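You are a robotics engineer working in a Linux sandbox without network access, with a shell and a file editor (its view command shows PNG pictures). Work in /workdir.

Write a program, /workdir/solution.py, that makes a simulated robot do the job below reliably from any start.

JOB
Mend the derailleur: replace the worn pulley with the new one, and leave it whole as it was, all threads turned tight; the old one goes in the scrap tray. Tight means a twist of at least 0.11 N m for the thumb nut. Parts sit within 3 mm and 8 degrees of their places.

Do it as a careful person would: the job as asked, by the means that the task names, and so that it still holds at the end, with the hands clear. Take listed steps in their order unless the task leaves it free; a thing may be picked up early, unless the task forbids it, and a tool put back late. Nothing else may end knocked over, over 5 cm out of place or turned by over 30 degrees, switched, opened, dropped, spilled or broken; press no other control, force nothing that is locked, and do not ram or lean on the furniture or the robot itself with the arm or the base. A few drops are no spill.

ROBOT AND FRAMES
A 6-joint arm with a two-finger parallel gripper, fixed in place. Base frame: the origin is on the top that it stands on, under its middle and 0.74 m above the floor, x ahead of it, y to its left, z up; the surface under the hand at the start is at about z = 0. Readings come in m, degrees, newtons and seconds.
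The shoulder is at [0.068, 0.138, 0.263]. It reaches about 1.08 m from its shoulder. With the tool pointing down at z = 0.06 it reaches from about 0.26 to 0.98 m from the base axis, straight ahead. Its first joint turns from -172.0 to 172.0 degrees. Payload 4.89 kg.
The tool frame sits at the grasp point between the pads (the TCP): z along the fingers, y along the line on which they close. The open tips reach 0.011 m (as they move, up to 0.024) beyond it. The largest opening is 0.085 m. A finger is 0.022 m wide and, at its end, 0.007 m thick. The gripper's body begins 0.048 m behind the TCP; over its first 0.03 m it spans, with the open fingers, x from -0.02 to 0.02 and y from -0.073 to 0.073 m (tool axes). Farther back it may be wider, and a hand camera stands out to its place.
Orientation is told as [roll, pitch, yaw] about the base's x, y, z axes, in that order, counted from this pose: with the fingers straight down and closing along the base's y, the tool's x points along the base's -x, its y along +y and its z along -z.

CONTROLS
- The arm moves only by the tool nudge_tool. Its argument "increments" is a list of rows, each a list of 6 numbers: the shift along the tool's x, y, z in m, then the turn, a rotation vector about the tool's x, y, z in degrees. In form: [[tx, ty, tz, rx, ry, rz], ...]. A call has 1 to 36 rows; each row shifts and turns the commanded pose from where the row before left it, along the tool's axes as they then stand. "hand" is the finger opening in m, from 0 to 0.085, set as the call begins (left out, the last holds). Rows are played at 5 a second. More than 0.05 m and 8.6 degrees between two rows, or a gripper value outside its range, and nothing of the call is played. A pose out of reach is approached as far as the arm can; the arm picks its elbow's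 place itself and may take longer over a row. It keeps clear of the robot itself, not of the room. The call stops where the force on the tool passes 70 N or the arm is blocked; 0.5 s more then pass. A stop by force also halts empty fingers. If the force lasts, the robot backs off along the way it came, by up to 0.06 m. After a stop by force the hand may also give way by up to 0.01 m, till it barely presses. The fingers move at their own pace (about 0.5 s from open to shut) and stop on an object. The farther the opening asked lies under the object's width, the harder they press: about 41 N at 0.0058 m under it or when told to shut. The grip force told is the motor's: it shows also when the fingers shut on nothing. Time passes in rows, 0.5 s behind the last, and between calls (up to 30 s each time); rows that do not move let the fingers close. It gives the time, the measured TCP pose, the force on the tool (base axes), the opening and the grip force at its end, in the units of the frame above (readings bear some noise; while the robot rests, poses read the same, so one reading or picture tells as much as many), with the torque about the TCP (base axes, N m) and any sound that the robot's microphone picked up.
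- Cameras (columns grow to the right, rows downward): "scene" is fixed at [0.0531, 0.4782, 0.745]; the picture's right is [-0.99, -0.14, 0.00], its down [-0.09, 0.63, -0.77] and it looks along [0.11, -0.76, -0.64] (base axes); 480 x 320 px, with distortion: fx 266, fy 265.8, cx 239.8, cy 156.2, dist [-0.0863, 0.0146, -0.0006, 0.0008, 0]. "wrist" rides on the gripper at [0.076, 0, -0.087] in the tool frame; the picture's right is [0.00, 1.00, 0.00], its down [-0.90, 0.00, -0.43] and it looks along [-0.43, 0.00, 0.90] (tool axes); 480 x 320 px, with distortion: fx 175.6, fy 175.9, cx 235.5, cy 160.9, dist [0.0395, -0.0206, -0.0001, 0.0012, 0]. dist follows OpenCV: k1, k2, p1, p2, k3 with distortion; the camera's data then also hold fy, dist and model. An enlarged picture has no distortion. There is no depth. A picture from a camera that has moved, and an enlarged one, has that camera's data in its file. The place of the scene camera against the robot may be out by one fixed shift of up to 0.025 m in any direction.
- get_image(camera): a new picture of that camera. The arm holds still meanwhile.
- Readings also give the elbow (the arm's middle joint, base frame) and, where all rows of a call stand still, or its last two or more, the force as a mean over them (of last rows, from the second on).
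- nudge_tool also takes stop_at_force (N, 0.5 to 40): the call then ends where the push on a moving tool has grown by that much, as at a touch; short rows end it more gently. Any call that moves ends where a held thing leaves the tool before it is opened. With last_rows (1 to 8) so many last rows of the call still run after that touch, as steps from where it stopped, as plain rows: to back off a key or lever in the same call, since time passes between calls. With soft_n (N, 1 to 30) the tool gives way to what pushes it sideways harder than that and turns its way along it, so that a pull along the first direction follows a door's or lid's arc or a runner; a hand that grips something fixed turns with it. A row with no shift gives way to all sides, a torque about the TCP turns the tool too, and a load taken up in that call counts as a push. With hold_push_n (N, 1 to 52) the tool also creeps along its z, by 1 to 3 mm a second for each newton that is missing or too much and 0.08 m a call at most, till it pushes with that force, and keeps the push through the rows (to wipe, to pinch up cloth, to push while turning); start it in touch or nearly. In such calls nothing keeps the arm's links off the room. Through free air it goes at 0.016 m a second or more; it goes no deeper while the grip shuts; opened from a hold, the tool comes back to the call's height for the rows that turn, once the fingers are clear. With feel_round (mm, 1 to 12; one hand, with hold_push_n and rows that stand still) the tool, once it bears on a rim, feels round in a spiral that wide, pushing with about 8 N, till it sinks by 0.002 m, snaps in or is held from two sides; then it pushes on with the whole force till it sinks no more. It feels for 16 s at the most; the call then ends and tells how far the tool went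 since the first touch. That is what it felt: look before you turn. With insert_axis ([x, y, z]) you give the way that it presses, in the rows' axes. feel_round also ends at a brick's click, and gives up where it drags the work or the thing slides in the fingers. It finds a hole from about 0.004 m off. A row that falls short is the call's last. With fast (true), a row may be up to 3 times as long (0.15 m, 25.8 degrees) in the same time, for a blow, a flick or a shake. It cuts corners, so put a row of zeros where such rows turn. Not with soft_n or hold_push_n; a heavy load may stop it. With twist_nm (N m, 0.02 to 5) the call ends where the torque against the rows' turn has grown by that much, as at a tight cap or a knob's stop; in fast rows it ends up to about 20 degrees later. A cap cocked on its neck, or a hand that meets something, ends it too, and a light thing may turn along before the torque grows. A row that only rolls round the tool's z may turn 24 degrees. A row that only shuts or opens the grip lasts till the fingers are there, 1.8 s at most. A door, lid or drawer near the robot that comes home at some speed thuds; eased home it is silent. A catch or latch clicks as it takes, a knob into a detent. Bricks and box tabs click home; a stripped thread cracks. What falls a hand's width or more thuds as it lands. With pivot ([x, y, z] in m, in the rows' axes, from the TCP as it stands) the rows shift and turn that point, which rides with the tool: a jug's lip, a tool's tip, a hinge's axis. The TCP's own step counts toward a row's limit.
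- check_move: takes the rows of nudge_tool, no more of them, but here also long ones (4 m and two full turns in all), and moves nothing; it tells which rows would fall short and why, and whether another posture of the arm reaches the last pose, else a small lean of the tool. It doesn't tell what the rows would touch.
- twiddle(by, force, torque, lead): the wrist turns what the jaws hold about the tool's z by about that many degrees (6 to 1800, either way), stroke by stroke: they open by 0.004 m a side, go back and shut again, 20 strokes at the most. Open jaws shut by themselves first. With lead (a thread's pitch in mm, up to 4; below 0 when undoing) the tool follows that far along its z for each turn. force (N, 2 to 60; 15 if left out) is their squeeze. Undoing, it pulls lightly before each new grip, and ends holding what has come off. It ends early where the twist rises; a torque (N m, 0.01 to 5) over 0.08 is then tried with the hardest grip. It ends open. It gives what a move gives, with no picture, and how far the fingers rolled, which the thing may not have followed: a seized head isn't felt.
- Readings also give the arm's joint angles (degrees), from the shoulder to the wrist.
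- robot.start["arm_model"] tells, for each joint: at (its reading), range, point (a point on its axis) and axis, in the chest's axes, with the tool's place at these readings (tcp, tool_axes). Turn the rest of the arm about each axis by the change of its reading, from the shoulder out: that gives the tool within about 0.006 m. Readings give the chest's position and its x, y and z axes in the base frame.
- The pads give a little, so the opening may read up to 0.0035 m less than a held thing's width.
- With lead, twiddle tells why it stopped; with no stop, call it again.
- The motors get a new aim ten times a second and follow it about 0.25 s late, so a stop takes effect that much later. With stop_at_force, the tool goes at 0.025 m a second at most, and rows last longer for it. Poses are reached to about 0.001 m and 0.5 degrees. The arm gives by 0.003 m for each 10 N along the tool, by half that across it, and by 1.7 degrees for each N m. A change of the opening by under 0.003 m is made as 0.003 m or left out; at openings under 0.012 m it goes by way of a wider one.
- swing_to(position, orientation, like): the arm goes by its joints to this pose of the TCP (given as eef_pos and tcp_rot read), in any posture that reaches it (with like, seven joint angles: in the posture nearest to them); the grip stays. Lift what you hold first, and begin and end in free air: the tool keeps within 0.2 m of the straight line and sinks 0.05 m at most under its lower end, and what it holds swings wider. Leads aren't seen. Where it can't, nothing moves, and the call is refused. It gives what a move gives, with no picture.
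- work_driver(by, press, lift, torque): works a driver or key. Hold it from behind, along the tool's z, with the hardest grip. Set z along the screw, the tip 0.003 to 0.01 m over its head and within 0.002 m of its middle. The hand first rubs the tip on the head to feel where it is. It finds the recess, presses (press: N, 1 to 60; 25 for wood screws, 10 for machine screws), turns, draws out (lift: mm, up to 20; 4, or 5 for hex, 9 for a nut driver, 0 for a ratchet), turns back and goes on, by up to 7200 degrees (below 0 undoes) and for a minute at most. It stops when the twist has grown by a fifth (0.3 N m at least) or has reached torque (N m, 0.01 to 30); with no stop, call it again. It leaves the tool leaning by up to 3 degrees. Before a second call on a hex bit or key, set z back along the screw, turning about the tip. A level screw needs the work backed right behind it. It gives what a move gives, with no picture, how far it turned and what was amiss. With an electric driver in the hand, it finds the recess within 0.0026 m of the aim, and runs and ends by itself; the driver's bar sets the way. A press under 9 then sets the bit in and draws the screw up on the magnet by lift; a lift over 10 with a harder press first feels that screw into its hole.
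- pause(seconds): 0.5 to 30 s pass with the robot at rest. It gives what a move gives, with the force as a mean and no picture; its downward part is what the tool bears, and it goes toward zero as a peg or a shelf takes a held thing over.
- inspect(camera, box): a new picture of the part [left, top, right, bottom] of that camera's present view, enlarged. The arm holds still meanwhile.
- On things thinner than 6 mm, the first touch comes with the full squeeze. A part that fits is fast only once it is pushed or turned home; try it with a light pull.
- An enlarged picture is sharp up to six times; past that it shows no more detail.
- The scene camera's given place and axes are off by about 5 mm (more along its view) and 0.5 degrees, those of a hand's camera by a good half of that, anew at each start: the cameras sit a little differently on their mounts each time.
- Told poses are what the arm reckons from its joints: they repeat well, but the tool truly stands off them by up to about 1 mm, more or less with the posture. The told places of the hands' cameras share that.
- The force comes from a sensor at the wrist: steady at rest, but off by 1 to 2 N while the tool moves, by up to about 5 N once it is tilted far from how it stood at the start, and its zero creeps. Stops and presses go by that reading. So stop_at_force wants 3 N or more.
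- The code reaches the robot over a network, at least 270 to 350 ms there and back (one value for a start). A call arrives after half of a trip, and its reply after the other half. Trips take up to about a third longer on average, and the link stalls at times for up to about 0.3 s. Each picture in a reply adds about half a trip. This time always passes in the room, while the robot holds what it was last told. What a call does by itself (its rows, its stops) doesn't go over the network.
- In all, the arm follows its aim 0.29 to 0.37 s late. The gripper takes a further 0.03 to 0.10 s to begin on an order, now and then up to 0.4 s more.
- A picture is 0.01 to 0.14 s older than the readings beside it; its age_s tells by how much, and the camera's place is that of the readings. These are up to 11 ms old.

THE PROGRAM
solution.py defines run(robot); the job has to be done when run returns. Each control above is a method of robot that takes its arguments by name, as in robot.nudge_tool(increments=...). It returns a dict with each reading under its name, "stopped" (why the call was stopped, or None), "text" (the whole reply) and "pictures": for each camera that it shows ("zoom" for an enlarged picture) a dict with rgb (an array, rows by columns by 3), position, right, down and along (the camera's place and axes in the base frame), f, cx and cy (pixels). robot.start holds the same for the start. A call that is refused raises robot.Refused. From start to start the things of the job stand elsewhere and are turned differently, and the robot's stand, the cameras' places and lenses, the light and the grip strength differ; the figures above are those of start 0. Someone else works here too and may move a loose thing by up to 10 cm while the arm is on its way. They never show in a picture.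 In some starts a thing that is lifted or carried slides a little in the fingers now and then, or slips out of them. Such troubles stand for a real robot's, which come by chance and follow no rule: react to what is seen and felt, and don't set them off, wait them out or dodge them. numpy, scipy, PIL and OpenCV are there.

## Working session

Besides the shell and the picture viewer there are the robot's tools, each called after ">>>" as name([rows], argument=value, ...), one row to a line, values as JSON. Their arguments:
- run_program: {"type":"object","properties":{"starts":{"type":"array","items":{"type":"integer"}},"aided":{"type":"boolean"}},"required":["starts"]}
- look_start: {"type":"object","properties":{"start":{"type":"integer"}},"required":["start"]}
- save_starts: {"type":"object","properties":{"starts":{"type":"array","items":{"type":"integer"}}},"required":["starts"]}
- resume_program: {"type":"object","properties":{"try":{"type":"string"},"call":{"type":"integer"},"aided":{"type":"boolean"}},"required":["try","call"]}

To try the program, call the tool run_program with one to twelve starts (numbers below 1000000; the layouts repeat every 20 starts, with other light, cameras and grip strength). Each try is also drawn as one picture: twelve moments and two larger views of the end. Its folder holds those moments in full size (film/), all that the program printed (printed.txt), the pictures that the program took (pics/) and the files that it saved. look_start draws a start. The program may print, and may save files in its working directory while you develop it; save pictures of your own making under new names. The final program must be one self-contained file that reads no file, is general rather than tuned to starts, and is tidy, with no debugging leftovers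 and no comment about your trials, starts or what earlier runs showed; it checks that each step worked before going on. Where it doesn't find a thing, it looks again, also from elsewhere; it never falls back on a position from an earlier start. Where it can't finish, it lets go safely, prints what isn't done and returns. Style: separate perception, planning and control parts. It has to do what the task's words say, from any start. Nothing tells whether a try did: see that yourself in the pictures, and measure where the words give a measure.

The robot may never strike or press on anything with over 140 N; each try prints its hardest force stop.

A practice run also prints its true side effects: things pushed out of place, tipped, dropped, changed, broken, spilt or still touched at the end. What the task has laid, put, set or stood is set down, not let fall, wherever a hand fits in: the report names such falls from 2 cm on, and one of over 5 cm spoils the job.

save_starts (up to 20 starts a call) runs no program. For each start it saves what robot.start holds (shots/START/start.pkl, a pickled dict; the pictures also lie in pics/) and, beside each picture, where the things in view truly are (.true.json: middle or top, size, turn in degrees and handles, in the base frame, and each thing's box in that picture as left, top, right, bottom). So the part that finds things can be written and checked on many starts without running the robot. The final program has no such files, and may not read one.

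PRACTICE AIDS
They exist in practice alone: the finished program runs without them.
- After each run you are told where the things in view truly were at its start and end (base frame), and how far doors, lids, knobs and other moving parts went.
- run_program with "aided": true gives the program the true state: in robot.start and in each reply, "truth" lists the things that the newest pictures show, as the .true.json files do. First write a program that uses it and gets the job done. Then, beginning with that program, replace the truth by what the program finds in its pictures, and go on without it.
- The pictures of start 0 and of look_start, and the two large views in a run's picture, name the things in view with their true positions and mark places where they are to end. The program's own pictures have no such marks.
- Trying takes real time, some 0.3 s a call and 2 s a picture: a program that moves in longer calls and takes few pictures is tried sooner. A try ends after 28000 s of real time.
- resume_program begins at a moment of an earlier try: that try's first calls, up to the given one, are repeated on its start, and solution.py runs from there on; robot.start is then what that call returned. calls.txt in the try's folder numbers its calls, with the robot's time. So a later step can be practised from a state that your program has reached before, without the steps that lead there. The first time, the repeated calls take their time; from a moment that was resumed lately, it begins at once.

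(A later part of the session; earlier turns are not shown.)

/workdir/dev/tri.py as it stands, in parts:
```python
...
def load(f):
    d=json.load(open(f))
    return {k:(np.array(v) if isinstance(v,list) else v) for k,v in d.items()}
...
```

```bash
cd /workdir; cat > dev/aided.py <<'EOF'
import numpy as np, cv2, pickle, json
from scipy.spatial.transform import Rotation as Rot
R0=np.diag([-1.,1.,-1.]);Z=[0.]*6
def rot_of(rpy): return Rot.from_euler('xyz',rpy,degrees=True).as_matrix()@R0
def down(y): return rot_of([0,0,y])
def tip(w): return 0.011+np.sqrt(0.0575**2-(0.037-(0.085-w)/2)**2)-0.044
class Arm:
    def __init__(s,robot):
        s.r=robot; s.last=robot.start; s.sync(); s.log=[]
    def sync(s):
        s.p=np.array(s.last['eef_pos'],float); s.R=rot_of(s.last['tcp_rot'])
    def go(s,p=None,R=None,step=0.045,ang=8.0,lead=0,still=0,**kw):
        R=s.R if R is None else R; p=s.p if p is None else np.array(p,float)
        p0,Ra=s.p.copy(),s.R.copy()
        rv=Rot.from_matrix(Ra.T@R).as_rotvec()
        n=int(np.ceil(max(np.linalg.norm(p-p0)/step,np.degrees(np.linalg.norm(rv))/ang)-1e-6))
        rows=[Z]*lead
        for i in range(1,n+1):
            t=np.round(s.R.T@(p0+(p-p0)*i/n-s.p),4)
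            r=np.round(Rot.from_matrix(s.R.T@Ra@Rot.from_rotvec(rv*i/n).as_matrix()).as_rotvec(degrees=True),1)
            s.p=s.p+s.R@t;s.R=s.R@Rot.from_rotvec(r,degrees=True).as_matrix()
            rows.append([float(x) for x in (*t,*r)])
        rows+=[Z]*still
        return s.play(rows or [Z],**kw)
    def play(s,rows,**kw):
        for i in range(0,len(rows),36):
            s.last=s.r.nudge_tool(increments=rows[i:i+36],**kw)
            if s.last['stopped']: s.sync();break
        return s.last
    def stroke(s,deg,hand,dz=0,**kw):
        n=int(np.ceil(abs(deg)/24));d=round(deg/n,1)
        rows=[Z]+[[0,0,-dz if i==0 else 0,0,0,-d] for i in range(n)]
        if dz: rows=[Z,[0,0,-dz,0,0,0]]+[[0,0,0,0,0,-d]]*n
        s.R=Rot.from_euler('z',d*n,degrees=True).as_matrix()@s.R;s.p=s.p+[0,0,dz]
        return s.play(rows,hand=hand,**kw)
    def sh(s,tag,name=None):
        l=s.last
        print(tag,l['time_s'],l['eef_pos'],l['tcp_rot'],'F',l.get('mean force',l['wrist_force']),'w',l['width'],l['gripper_force'],(l['stopped'] or '')[:60],[(x['centre'],x['yaw'],x['tilt']) for x in thing(l,name)] if name else '',l.get('sound',''))
    def snap(s,tag,P=None,z=1):
        if P is None: r=s.r.get_image(camera='wrist');pic=r['pictures']['wrist']
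        else:
            d=s.R.T@(np.array(P)-s.p)-[0.076,0,-0.087]
            zc=d@[-0.43,0,0.903];u=235.5+175.6*d[1]/zc;v=160.9+175.6*(d@[-0.903,0,-0.43])/zc
            w,h=240/z,160/z;u=np.clip(u,w,480-w);v=np.clip(v,h,320-h)
            r=s.r.inspect(camera='wrist',box=[int(u-w),int(v-h),int(u+w),int(v+h)]);pic=r['pictures']['zoom']
        s.log.append(dict(tag=tag,pic=pic,truth=r['truth'],P=P,p=s.last['eef_pos'],rpy=s.last['tcp_rot'],w=s.last['width'],keys=list(r.keys())))
        s.truth=r
        return r
def thing(rep,name):
    return [x for x in rep['truth'] if x['name']==name and 'centre' in x]
def run(robot):
    a=Arm(robot)
    try: job(a,robot)
    finally: pickle.dump(a.log,open('log.pkl','wb'))
def job(a,robot):
    pl=thing(robot.start,'cage plate')[0];yaw=(pl['yaw']+360)%360-180
    c=np.array(pl['centre']);c[2]=0;u=np.array([np.cos(np.radians(yaw)),np.sin(np.radians(yaw)),0]);v=np.array([-u[1],u[0],0]);up=np.array([0,0,1.])
    studs=[c+0.034*u,c-0.034*u];R=down(yaw)
    a.go([*a.p[:2],0.35]);a.go(c+0.12*u+0.05*v+0.33*up,R);a.snap('survey');a.snap('survey2',c+0.1*u+0.03*v,2);a.snap('survey4',c+0.04*up,4)
    def near(name,P): return min(thing(a.truth,name),key=lambda x:np.linalg.norm(np.array(x['centre'])-P))
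    pn=np.array(thing(robot.start,'new pulley')[0]['centre'])
    a.go(c+0.17*up+0.03*v,R)
    for dy in (0,-90,-150):
        for k in (0,1):
            a.go(studs[k]+0.10*up,down(yaw+dy));a.snap('calib%d_%d'%(dy,k),studs[k]+0.055*up,6)
        a.snap('calibwide%d'%dy,c+0.04*up,2)
    a.go(c+0.12*up,R)
    cands=[c+du*u+dv*v for dv in (0.10,0.17) for du in (-0.02,0.06,0.14)]
    cands=[q for q in cands if np.linalg.norm(q[:2]-pn[:2])>0.07 and np.linalg.norm(q[:2])>0.3]
    park=cands[:3] if len(cands)>=3 else [c+du*u+0.2*v for du in (0.04,0.12,0.2)]
    def setdown(P,z,name,w):
        a.go([*P[:2],a.p[2]],R);a.sh('carried',name);a.go([*P[:2],z+0.012]);a.snap('held_'+name,a.p-0.018*up,3);a.go([*P[:2],z-0.006],step=0.003,stop_at_force=4);a.sh('set',name)
        a.go(lead=1,hand=w);a.go([*P[:2],0.095]);a.snap('left_'+name,[*P[:2],0.005],3)
    def pick(name,P,z,wo,wc,y=None):
        for attempt in range(4):
            a.go([*P[:2],0.10],R,hand=wo);a.snap('wide_'+name);t=near(name,P);P=np.array(t['centre'])
            a.go([*P[:2],z+0.035],R);a.snap('pre_'+name,P,4 if name=='thumb nut' else 2.5);t=near(name,P)
            if np.linalg.norm(np.array(t['centre'])-P)>0.002: print('MOVED',name,P,t);P=np.array(t['centre']);continue
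            a.go([*P[:2],z],step=0.005,stop_at_force=6);a.sh('at',name)
            a.go(lead=2,hand=wc);a.sh('gripped',name);a.snap('grip_'+name,P,6 if name=='thumb nut' else 2.5)
            a.go([*P[:2],0.095],step=0.02);a.sh('lifted',name)
            if a.last['gripper_force']>5 and a.last['width']>wc+0.002: return
            print('LOST',name);a.snap('lost')
    for k in (0,1):
        a.go(studs[k]+0.095*up,down(yaw-36),hand=0.029);a.go(studs[k]+0.0728*up,step=0.005,stop_at_force=6)
        for i in range(45):
            a.stroke(72,0.0 if i==0 else 0.016)
            if i==0: a.snap('nut_on_stud',studs[k]+0.055*up,6)
            if i>=28:
                a.go(a.p+0.0025*up,still=2)
                if a.last['mean force'][2]>-2: break
                a.go(a.p-0.0025*up)
            a.stroke(-72,0.029,dz=0.0001 if i>10 else 0)
        a.sh('off after %d'%i,'thumb nut')
        a.go([*a.p[:2],0.095],step=0.01);a.snap('nut_lifted',a.p-0.018*up,6)
        setdown(park[k],0.022,'thumb nut',0.034)
    a.go(c+0.10*up,R,hand=0.02);a.snap('plate_on',c+0.05*up,2.5)
    for k in (0,1):
        a.go(studs[k]+0.10*up,R);a.snap('stud%d'%k,studs[k]+0.05*up,6)
    a.go(c+0.10*up,R)
    a.go(c+0.0715*up,step=0.005,stop_at_force=6);a.go(lead=2,hand=0.0);a.sh('plate grip','cage plate');a.snap('plate_grip',c+0.046*up-0.01*u,2.5);a.snap('plate_grip6',studs[1]+0.046*up,6)
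    a.go(c+0.095*up,step=0.003,stop_at_force=10);a.sh('plate lifted','cage plate');a.snap('plate_lifted',a.p-0.025*up-0.01*u,2.5)
    setdown(park[2],0.0285,'cage plate',0.02)
    a.go(studs[0]+0.10*up,R,hand=0.06);a.snap('worn_on',studs[0]+0.04*up,4);a.snap('worn_wide',c+0.04*up,2)
    a.go(studs[0]+0.0545*up,step=0.005,stop_at_force=6);a.sh('at worn');a.go(lead=2,hand=0.042);a.sh('worn grip','worn pulley');a.snap('worn_grip',studs[0]+0.04*up,3)
    a.go(studs[0]+0.095*up,step=0.003,stop_at_force=10);a.sh('worn lifted','worn pulley');a.snap('worn_lifted',a.p-0.016*up,3)
    a.go(a.p+0.05*up+0.1*u);a.snap('tray_wide')
    tr=[x for x in a.truth['truth'] if x['name']=='scrap tray'] or [x for x in robot.start['truth'] if x['name']=='scrap tray']
    T=np.array(tr[0].get('top',tr[0].get('centre')));ty=(tr[0]['yaw']+90-yaw+90)%180-90+yaw
    a.go([*T[:2],0.10],down(ty));a.snap('tray_above');Rk=R;R=down(ty)
    setdown(T,0.025,'worn pulley',0.058);R=Rk
    a.go(studs[0]+0.10*up,R);a.snap('bare_stud',studs[0]+0.04*up,6);a.snap('bare_wide',c+0.04*up,2)
    pick('new pulley',pn,0.0225,0.062,0.042)
    def insert(name,S,z0,z1):
        a.go(S+z0*up,R);a.sh('over',name);a.snap('over_'+name,a.p-0.018*up,5 if name=='thumb nut' else 2.5)
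        t=near(name,a.p);d=np.array(t['centre'])-a.p;d[2]=0;print('in hand',d)
        a.go(S+z0*up-(d if np.linalg.norm(d)>0.0012 else 0));a.go([*a.p[:2],z1],step=0.002,stop_at_force=6,still=2);a.sh('inserted',name)
        a.snap('in_'+name,a.p-0.018*up,5 if name=='thumb nut' else 2.5)
    insert('new pulley',studs[0],0.085,0.050);a.go(lead=1,hand=0.06);a.go([*a.p[:2],0.10]);a.sh('left','new pulley');a.snap('new_on',studs[0]+0.04*up,4)
    pick('cage plate',park[2],0.0285,0.02,0.0)
    insert('cage plate',c,0.092,0.066);a.go(lead=1,hand=0.02);a.go([*a.p[:2],0.10]);a.sh('left','cage plate');a.snap('plate_back',c+0.05*up,2.5)
    for k in (1,0):
        pick('thumb nut',park[k],0.026,0.034,0.016)
        R=down(yaw+36);insert('thumb nut',studs[k],0.09,0.068);R=Rk
        for i in range(45):
            a.stroke(-72,0.016)
            if a.last['wrist_torque'][2]>0.1: break
            a.stroke(72,0.029,dz=-0.0004 if i<10 else 0)
        print(i,a.last['wrist_torque']);a.sh('tight','thumb nut');a.go(lead=1,hand=0.032);a.go([*a.p[:2],0.10])
    a.go(c+0.13*up,R);a.snap('end',c+0.04*up,2)
EOF
cp dev/aided.py solution.py
```

```text
(no output)
```

>>> run_program(starts=[9], aided=true)

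```text
start 9: the program ran to its end; ended at 759 s after 404 calls; force stops 0; side effects: none; picture: runs/010_start9/film.png
truly, at the start (base frame, m): upper pulley middle [0.336, -0.09, 0.038], turned 180.0 degrees; new pulley middle [0.428, 0.002, 0.005], turned 154.0 degrees; cage plate middle [0.37, -0.09, 0.049], turned 180.0 degrees; thumb nut middle [0.404, -0.09, 0.052], turned 180.0 degrees; thumb nut middle [0.336, -0.09, 0.052], turned 180.0 degrees; worn pulley middle [0.404, -0.09, 0.038], turned 180.0 degrees; scrap tray top [0.575, -0.099, 0.004], turned 44.0 degrees; scrap tray middle [0.575, -0.099, 0.014], turned 44.0 degrees; leaflet middle [0.337, -0.39, 0.133], turned -176.0 degrees
truly, at the end (base frame, m): upper pulley middle [0.336, -0.09, 0.038], turned 180.0 degrees; new pulley middle [0.404, -0.09, 0.038], turned 156.0 degrees; cage plate middle [0.37, -0.09, 0.049], turned 180.0 degrees; thumb nut middle [0.404, -0.09, 0.052], turned -179.0 degrees; thumb nut middle [0.336, -0.09, 0.052], turned -116.0 degrees; worn pulley middle [0.575, -0.099, 0.009], turned 134.0 degrees; scrap tray top [0.575, -0.099, 0.004], turned 44.0 degrees; scrap tray middle [0.575, -0.099, 0.014], turned 44.0 degrees; leaflet middle [0.337, -0.39, 0.133], turned -176.0 degrees
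.3 [0.3695, -0.0901, 0.0917] [-0.1, 0.3, -0.1] F [-0.1, 0.7, 0.2] w 0.0061 37.1  [([0.37, -0.09, 0.069], 180.0, 0)] 
in hand [-5.03371661e-06  2.89914275e-05  0.00000000e+00]
inserted 441.5 [0.3697, -0.0897, 0.0713] [-0.1, 0.3, -0.1] F [-0.4, 0.1, 2.2] w 0.0061 37.1 stopped in row 13: the force on the tool changed by as much  [([0.37, -0.09, 0.049], -180.0, 0)] 
left 444.6 [0.3695, -0.0897, 0.1004] [-0.1, 0.3, -0.1] F [-0.3, 0.1, -0.2] w 0.0202 0.0  [([0.37, -0.09, 0.049], -180.0, 0)] 
at 451.9 [0.5099, 0.009, 0.0269] [0.0, -0.2, 0.2] F [-0.4, 0.3, 0.8] w 0.0338 0.0  [([0.51, 0.009, 0.006], -154.0, 0)] 
gripped 453.7 [0.51, 0.009, 0.0265] [0.0, -0.2, 0.2] F [-0.63, 0.2, 0.8] w 0.0216 33.8  [([0.51, 0.008, 0.006], -154.0, 0)] 
lifted 455.9 [0.51, 0.0091, 0.0955] [0.0, -0.3, 0.2] F [-0.4, 0.3, 0.0] w 0.0216 33.4  [([0.51, 0.008, 0.075], -154.0, 0)] 
over 458.0 [0.3364, -0.0895, 0.0897] [0.0, 0.0, 36.1] F [0.0, 0.3, 0.3] w 0.0216 33.2  [([0.336, -0.09, 0.069], -119.0, 0)] 
in hand [-1.42502605e-06  3.65690522e-05  0.00000000e+00]
inserted 462.5 [0.3362, -0.09, 0.0776] [0.0, 0.0, 36.1] F [-1.3, 1.5, 2.5] w 0.0216 34.1 stopped in row 9: the force on the tool changed by as much a [([0.336, -0.09, 0.057], -119.0, 0)] 
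29 [0.03, -0.06, 0.18]
tight 595.1 [0.3369, -0.09, 0.0734] [0.0, -0.1, -35.4] F [0.2, 2.4, 0.4] w 0.0216 36.9  [([0.336, -0.09, 0.052], -116.0, 0)] 
at 604.7 [0.3499, 0.0086, 0.0266] [0.0, -0.2, 0.1] F [0.3, -0.2, 0.5] w 0.0346 0.0  [([0.35, 0.009, 0.006], -155.0, 0), ([0.336, -0.09, 0.052], -116.0, 0)] 
gripped 606.3 [0.3499, 0.0086, 0.0265] [0.0, -0.2, 0.1] F [0.05, -0.04, 0.85] w 0.0216 33.3  [([0.35, 0.008, 0.006], -155.0, 0), ([0.336, -0.09, 0.052], -116.0, 0)] 
lifted 608.7 [0.3495, 0.0089, 0.0953] [0.0, -0.2, 0.1] F [0.1, 0.1, -0.5] w 0.0216 34.0  [([0.349, 0.008, 0.075], -155.0, 0), ([0.336, -0.09, 0.052], -116.0, 0)] 
over 610.8 [0.404, -0.0901, 0.0902] [0.1, -0.2, 36.1] F [-0.3, 0.5, -0.2] w 0.0216 33.4  [([0.404, -0.09, 0.07], -119.0, 0), ([0.336, -0.09, 0.052], -116.0, 0)] 
in hand [ 3.97285392e-05 -1.57322286e-05  0.00000000e+00]
inserted 615.2 [0.4041, -0.0896, 0.0782] [0.2, -0.2, 36.1] F [-0.2, -0.2, 1.9] w 0.0216 33.2 stopped in row 9: the force on the tool changed by as much a [([0.404, -0.09, 0.057], -119.0, 0), ([0.336, -0.09, 0.052], -116.0, 0)] 
30 [0.05, -0.05, 0.2]
tight 753.6 [0.4047, -0.0898, 0.0745] [0.2, -0.1, -35.3] F [2.5, 1.8, 0.1] w 0.0216 34.8  [([0.404, -0.09, 0.052], -179.0, 0), ([0.336, -0.09, 0.052], -116.0, 0)]
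```

```bash
cd /workdir; P=$(ls -d runs/* | tail -1); echo $P; ls $P; cut -c1-230 $P/printed.txt | head -24
```

```text
runs/010_start9
calls.txt
film
film.png
log.pkl
pics
printed.txt
solution.py
off after 30 176.2 [0.404, -0.09, 0.0773] [-0.1, -0.2, 36.2] F [-0.18, 0.18, -0.23] w 0.0216 29.4  [([0.404, -0.09, 0.06], -118.0, 0), ([0.336, -0.09, 0.052], 180.0, 0)] 
carried 180.2 [0.3492, 0.01, 0.0943] [0.1, 0.1, -0.1] F [0.2, -0.2, -0.2] w 0.0216 29.9  [([0.349, 0.009, 0.077], -154.0, 0), ([0.336, -0.09, 0.052], 180.0, 0)] 
set 184.3 [0.35, 0.0101, 0.024] [0.1, 0.2, 0.0] F [-10.4, 7.3, 50.8] w 0.0216 29.3 stopped in row 6: the force on the tool changed by as much a [([0.35, 0.009, 0.007], -154.0, 0), ([0.336, -0.09, 0.052], 180.0, 0)] 
off after 30 334.6 [0.3358, -0.0899, 0.0768] [-0.2, -0.1, 36.0] F [-0.42, 0.09, 0.04] w 0.0216 33.3  [([0.35, 0.009, 0.006], -155.0, 0), ([0.336, -0.09, 0.059], -118.0, 0)] 
carried 338.7 [0.5095, 0.01, 0.0959] [-0.1, 0.0, 0.2] F [-0.3, -0.8, 0.4] w 0.0216 33.5  [([0.35, 0.009, 0.006], -155.0, 0), ([0.51, 0.009, 0.078], -154.0, 0)] 
set 342.7 [0.5104, 0.0097, 0.024] [-0.1, 0.0, 0.1] F [0.0, 0.1, 1.5] w 0.0216 33.2 stopped in row 6: the force on the tool changed by as much a [([0.35, 0.009, 0.006], -155.0, 0), ([0.51, 0.009, 0.006], -154.0, 0)] 
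plate grip 357.3 [0.3693, -0.0893, 0.0714] [-0.2, 0.0, 0.1] F [-0.49, -0.29, 0.56] w 0.0061 37.6  [([0.37, -0.09, 0.049], -180.0, 0)] 
plate lifted 361.0 [0.3691, -0.0894, 0.0947] [-0.2, 0.0, 0.1] F [-0.4, 0.4, -0.6] w 0.0061 36.9  [([0.37, -0.09, 0.072], -180.0, 0)] 
carried 363.4 [0.3488, 0.0807, 0.0944] [-0.2, -0.1, -0.1] F [-0.5, -0.4, 0.2] w 0.0061 37.2  [([0.35, 0.08, 0.072], -180.0, 0)] 
set 367.6 [0.3498, 0.0802, 0.0284] [-0.1, -0.2, -0.3] F [-0.6, 0.1, 0.1] w 0.0061 37.9 stopped in row 7: the force on the tool changed by as much a [([0.351, 0.08, 0.006], 180.0, 0)] 
at worn 376.9 [0.4045, -0.09, 0.0547] [0.2, 0.2, 0.2] F [-0.6, 0.4, 0.9] w 0.0601 0.1   
worn grip 379.2 [0.4045, -0.0899, 0.0545] [0.2, 0.2, 0.2] F [-0.76, 0.4, 0.78] w 0.0482 37.8  [([0.404, -0.09, 0.038], -180.0, 1)] 
worn lifted 383.8 [0.4047, -0.0899, 0.0949] [0.2, 0.2, 0.2] F [-0.6, 0.4, -0.3] w 0.0482 37.8  [([0.404, -0.09, 0.078], -180.0, 1)] 
carried 390.5 [0.5756, -0.0986, 0.0994] [0.0, 0.3, -45.8] F [-1.09, 0.0, 0.08] w 0.0482 37.8  [([0.575, -0.099, 0.083], 134.0, 1)] 
set 394.6 [0.5754, -0.0985, 0.0255] [0.0, 0.3, -45.8] F [-0.4, 0.1, 0.6] w 0.0482 37.9 stopped in row 6: the force on the tool changed by as much a [([0.575, -0.099, 0.009], 134.0, 1)] 
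at 407.8 [0.428, 0.0024, 0.0219] [0.0, -0.3, -0.1] F [-0.8, -0.2, 0.8] w 0.0619 0.0  [([0.428, 0.002, 0.005], 154.0, 0)] 
gripped 410.1 [0.428, 0.0024, 0.0219] [0.0, -0.4, -0.1] F [-0.77, 0.26, 0.97] w 0.049 38.1  [([0.428, 0.002, 0.005], 154.0, 0)] 
lifted 412.4 [0.4277, 0.0026, 0.0941] [0.0, -0.3, -0.1] F [-0.4, 0.3, -0.3] w 0.049 37.4  [([0.428, 0.002, 0.077], 154.0, 0)] 
over 414.0 [0.4037, -0.0893, 0.0846] [0.0, -0.4, -0.1] F [-0.7, 0.3, 0.3] w 0.049 37.8  [([0.403, -0.09, 0.068], 154.0, 0)] 
in hand [ 1.31096839e-05 -2.78649534e-06  0.00000000e+00]
inserted 420.1 [0.4041, -0.0896, 0.0547] [0.0, -0.4, -0.1] F [-0.4, 0.4, 2.1] w 0.049 38.1 stopped in row 18: the force on the tool changed by as much  [([0.404, -0.09, 0.038], 154.0, 0)] 
left 423.6 [0.4038, -0.0893, 0.1001] [0.0, -0.4, -0.1] F [-0.5, 0.2, 0.4] w 0.0605 0.0  [([0.404, -0.09, 0.038], 154.0, 0)] 
at 430.5 [0.3503, 0.0801, 0.0288] [-0.1, 0.4, -0.1] F [-0.3, 0.1, 1.1] w 0.0205 0.0  [([0.351, 0.08, 0.006], 180.0, 0)] 
gripped 432.1 [0.3502, 0.0801, 0.0289] [-0.1, 0.4, -0.1] F [-0.55, 0.21, 1.14] w 0.0061 37.2  [([0.351, 0.079, 0.006], 180.0, 0)] 
```

```bash
cd /workdir; cat > dev/logm.py <<'EOF'
import sys,pickle,re
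from PIL import Image, ImageDraw
out=sys.argv[1];cols=int(sys.argv[2]);sc=float(sys.argv[3]);pat=sys.argv[4]
ims=[]
for r in sys.argv[5:]:
    for i,e in enumerate(pickle.load(open(r+'/log.pkl','rb'))):
        if re.fullmatch(pat,e['tag']): ims.append((r.split('/')[-1]+' %d '%i+e['tag'],e['pic']['rgb']))
W,H=int(480*sc),int(320*sc)
M=Image.new('RGB',(W*cols,H*((len(ims)+cols-1)//cols)))
for i,(t,a) in enumerate(ims):
    im=Image.fromarray(a).resize((W,H),Image.LANCZOS)
    ImageDraw.Draw(im).text((3,3),t,fill=(255,255,0))
    M.paste(im,(W*(i%cols),H*(i//cols)))
M.save(out)
EOF
python3 dev/logm.py pics/m1.png 4 1 'survey|survey2|plate_grip|plate_lifted|left_cage.*|worn_on|worn_lifted|tray_wide|tray_above|bare_stud|pre_new.*|over_new.*|over_cage.*|over_thumb nut|left_worn.*' runs/010_start9
```

```text
(no output)
```

View /workdir/pics/m1.png

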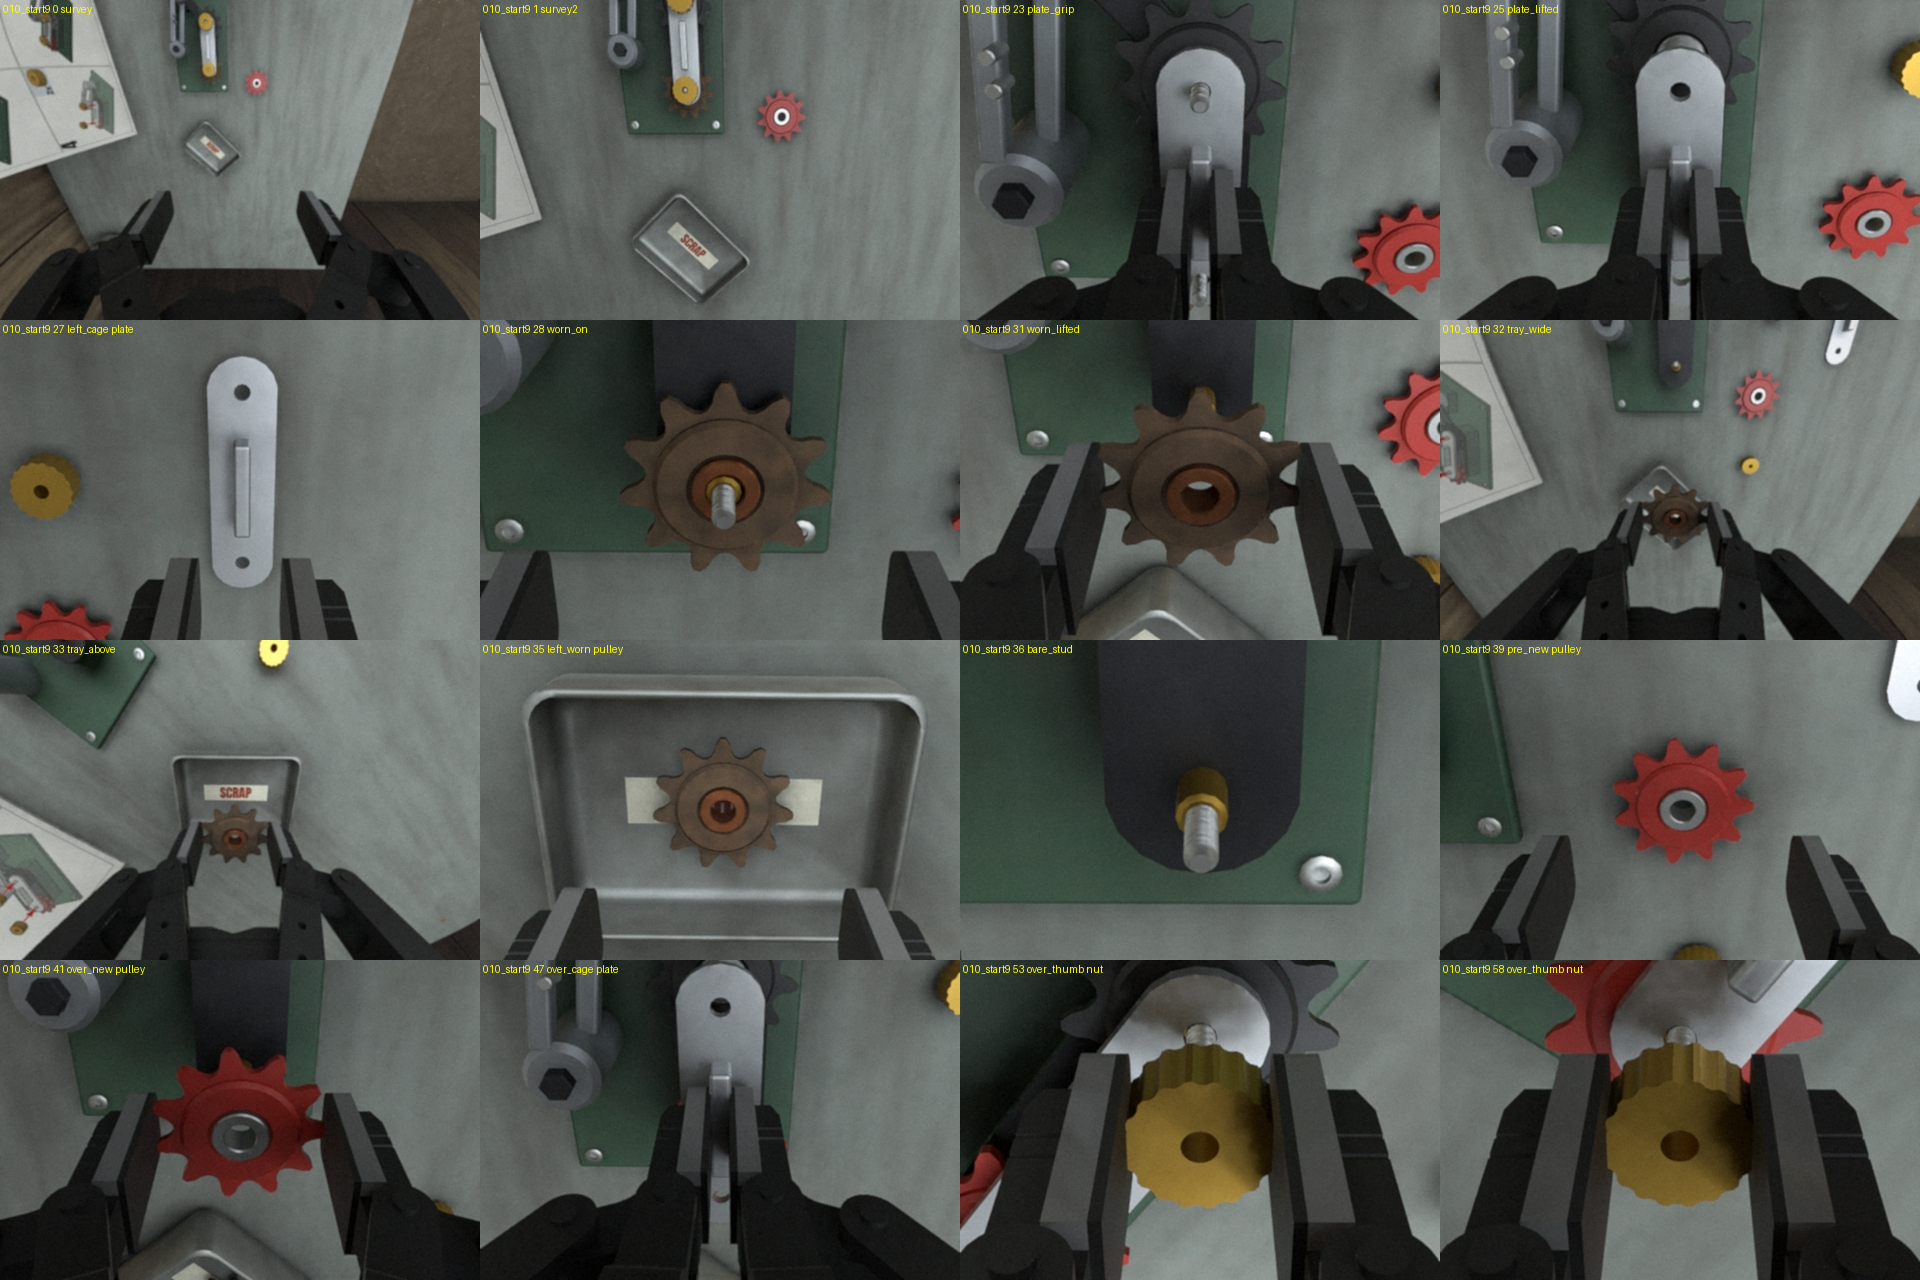

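```bash
cd /workdir; python3 - <<'EOF'
s=open('dev/aided.py').read()
s=s.replace("dz=0.0001 if i>10 else 0","dz=0.0003 if 12<i<28 else 0").replace("setdown(park[k],0.022,","setdown(park[k],0.026,")
s=s.replace("""            if s.last['stopped']: s.sync();break""","""            s.trace.append({k:v for k,v in s.last.items() if k not in('pictures',)})
            if s.last['stopped']: s.sync();break""").replace("s.log=[]","s.log=[]; s.trace=[]")
s=s.replace("finally: pickle.dump(a.log,open('log.pkl','wb'))","finally: pickle.dump(a.log,open('log.pkl','wb'));pickle.dump(a.trace,open('trace.pkl','wb'))")
s=s.replace("a.go(c+0.12*u+0.05*v+0.33*up,R);a.snap('survey');a.snap('survey2',c+0.1*u+0.03*v,2)","a.go(c+0.05*v+0.33*up,R);a.snap('survey');a.snap('survey2',c+0.1*u+0.03*v,2)")
s=s.replace("(0,-90,-150)","(0,-90,70)").replace("a.go(studs[k]+0.10*up,down(yaw+dy));","a.go(a.p,down(yaw+dy) if dy!=70 or k else down(yaw));a.go(studs[k]+0.10*up,down(yaw+dy));").replace("(0,-90,70)","(0,-90,30)")
open('dev/aided.py','w').write(s)
EOF
cp dev/aided.py solution.py
```

```text
(no output)
```

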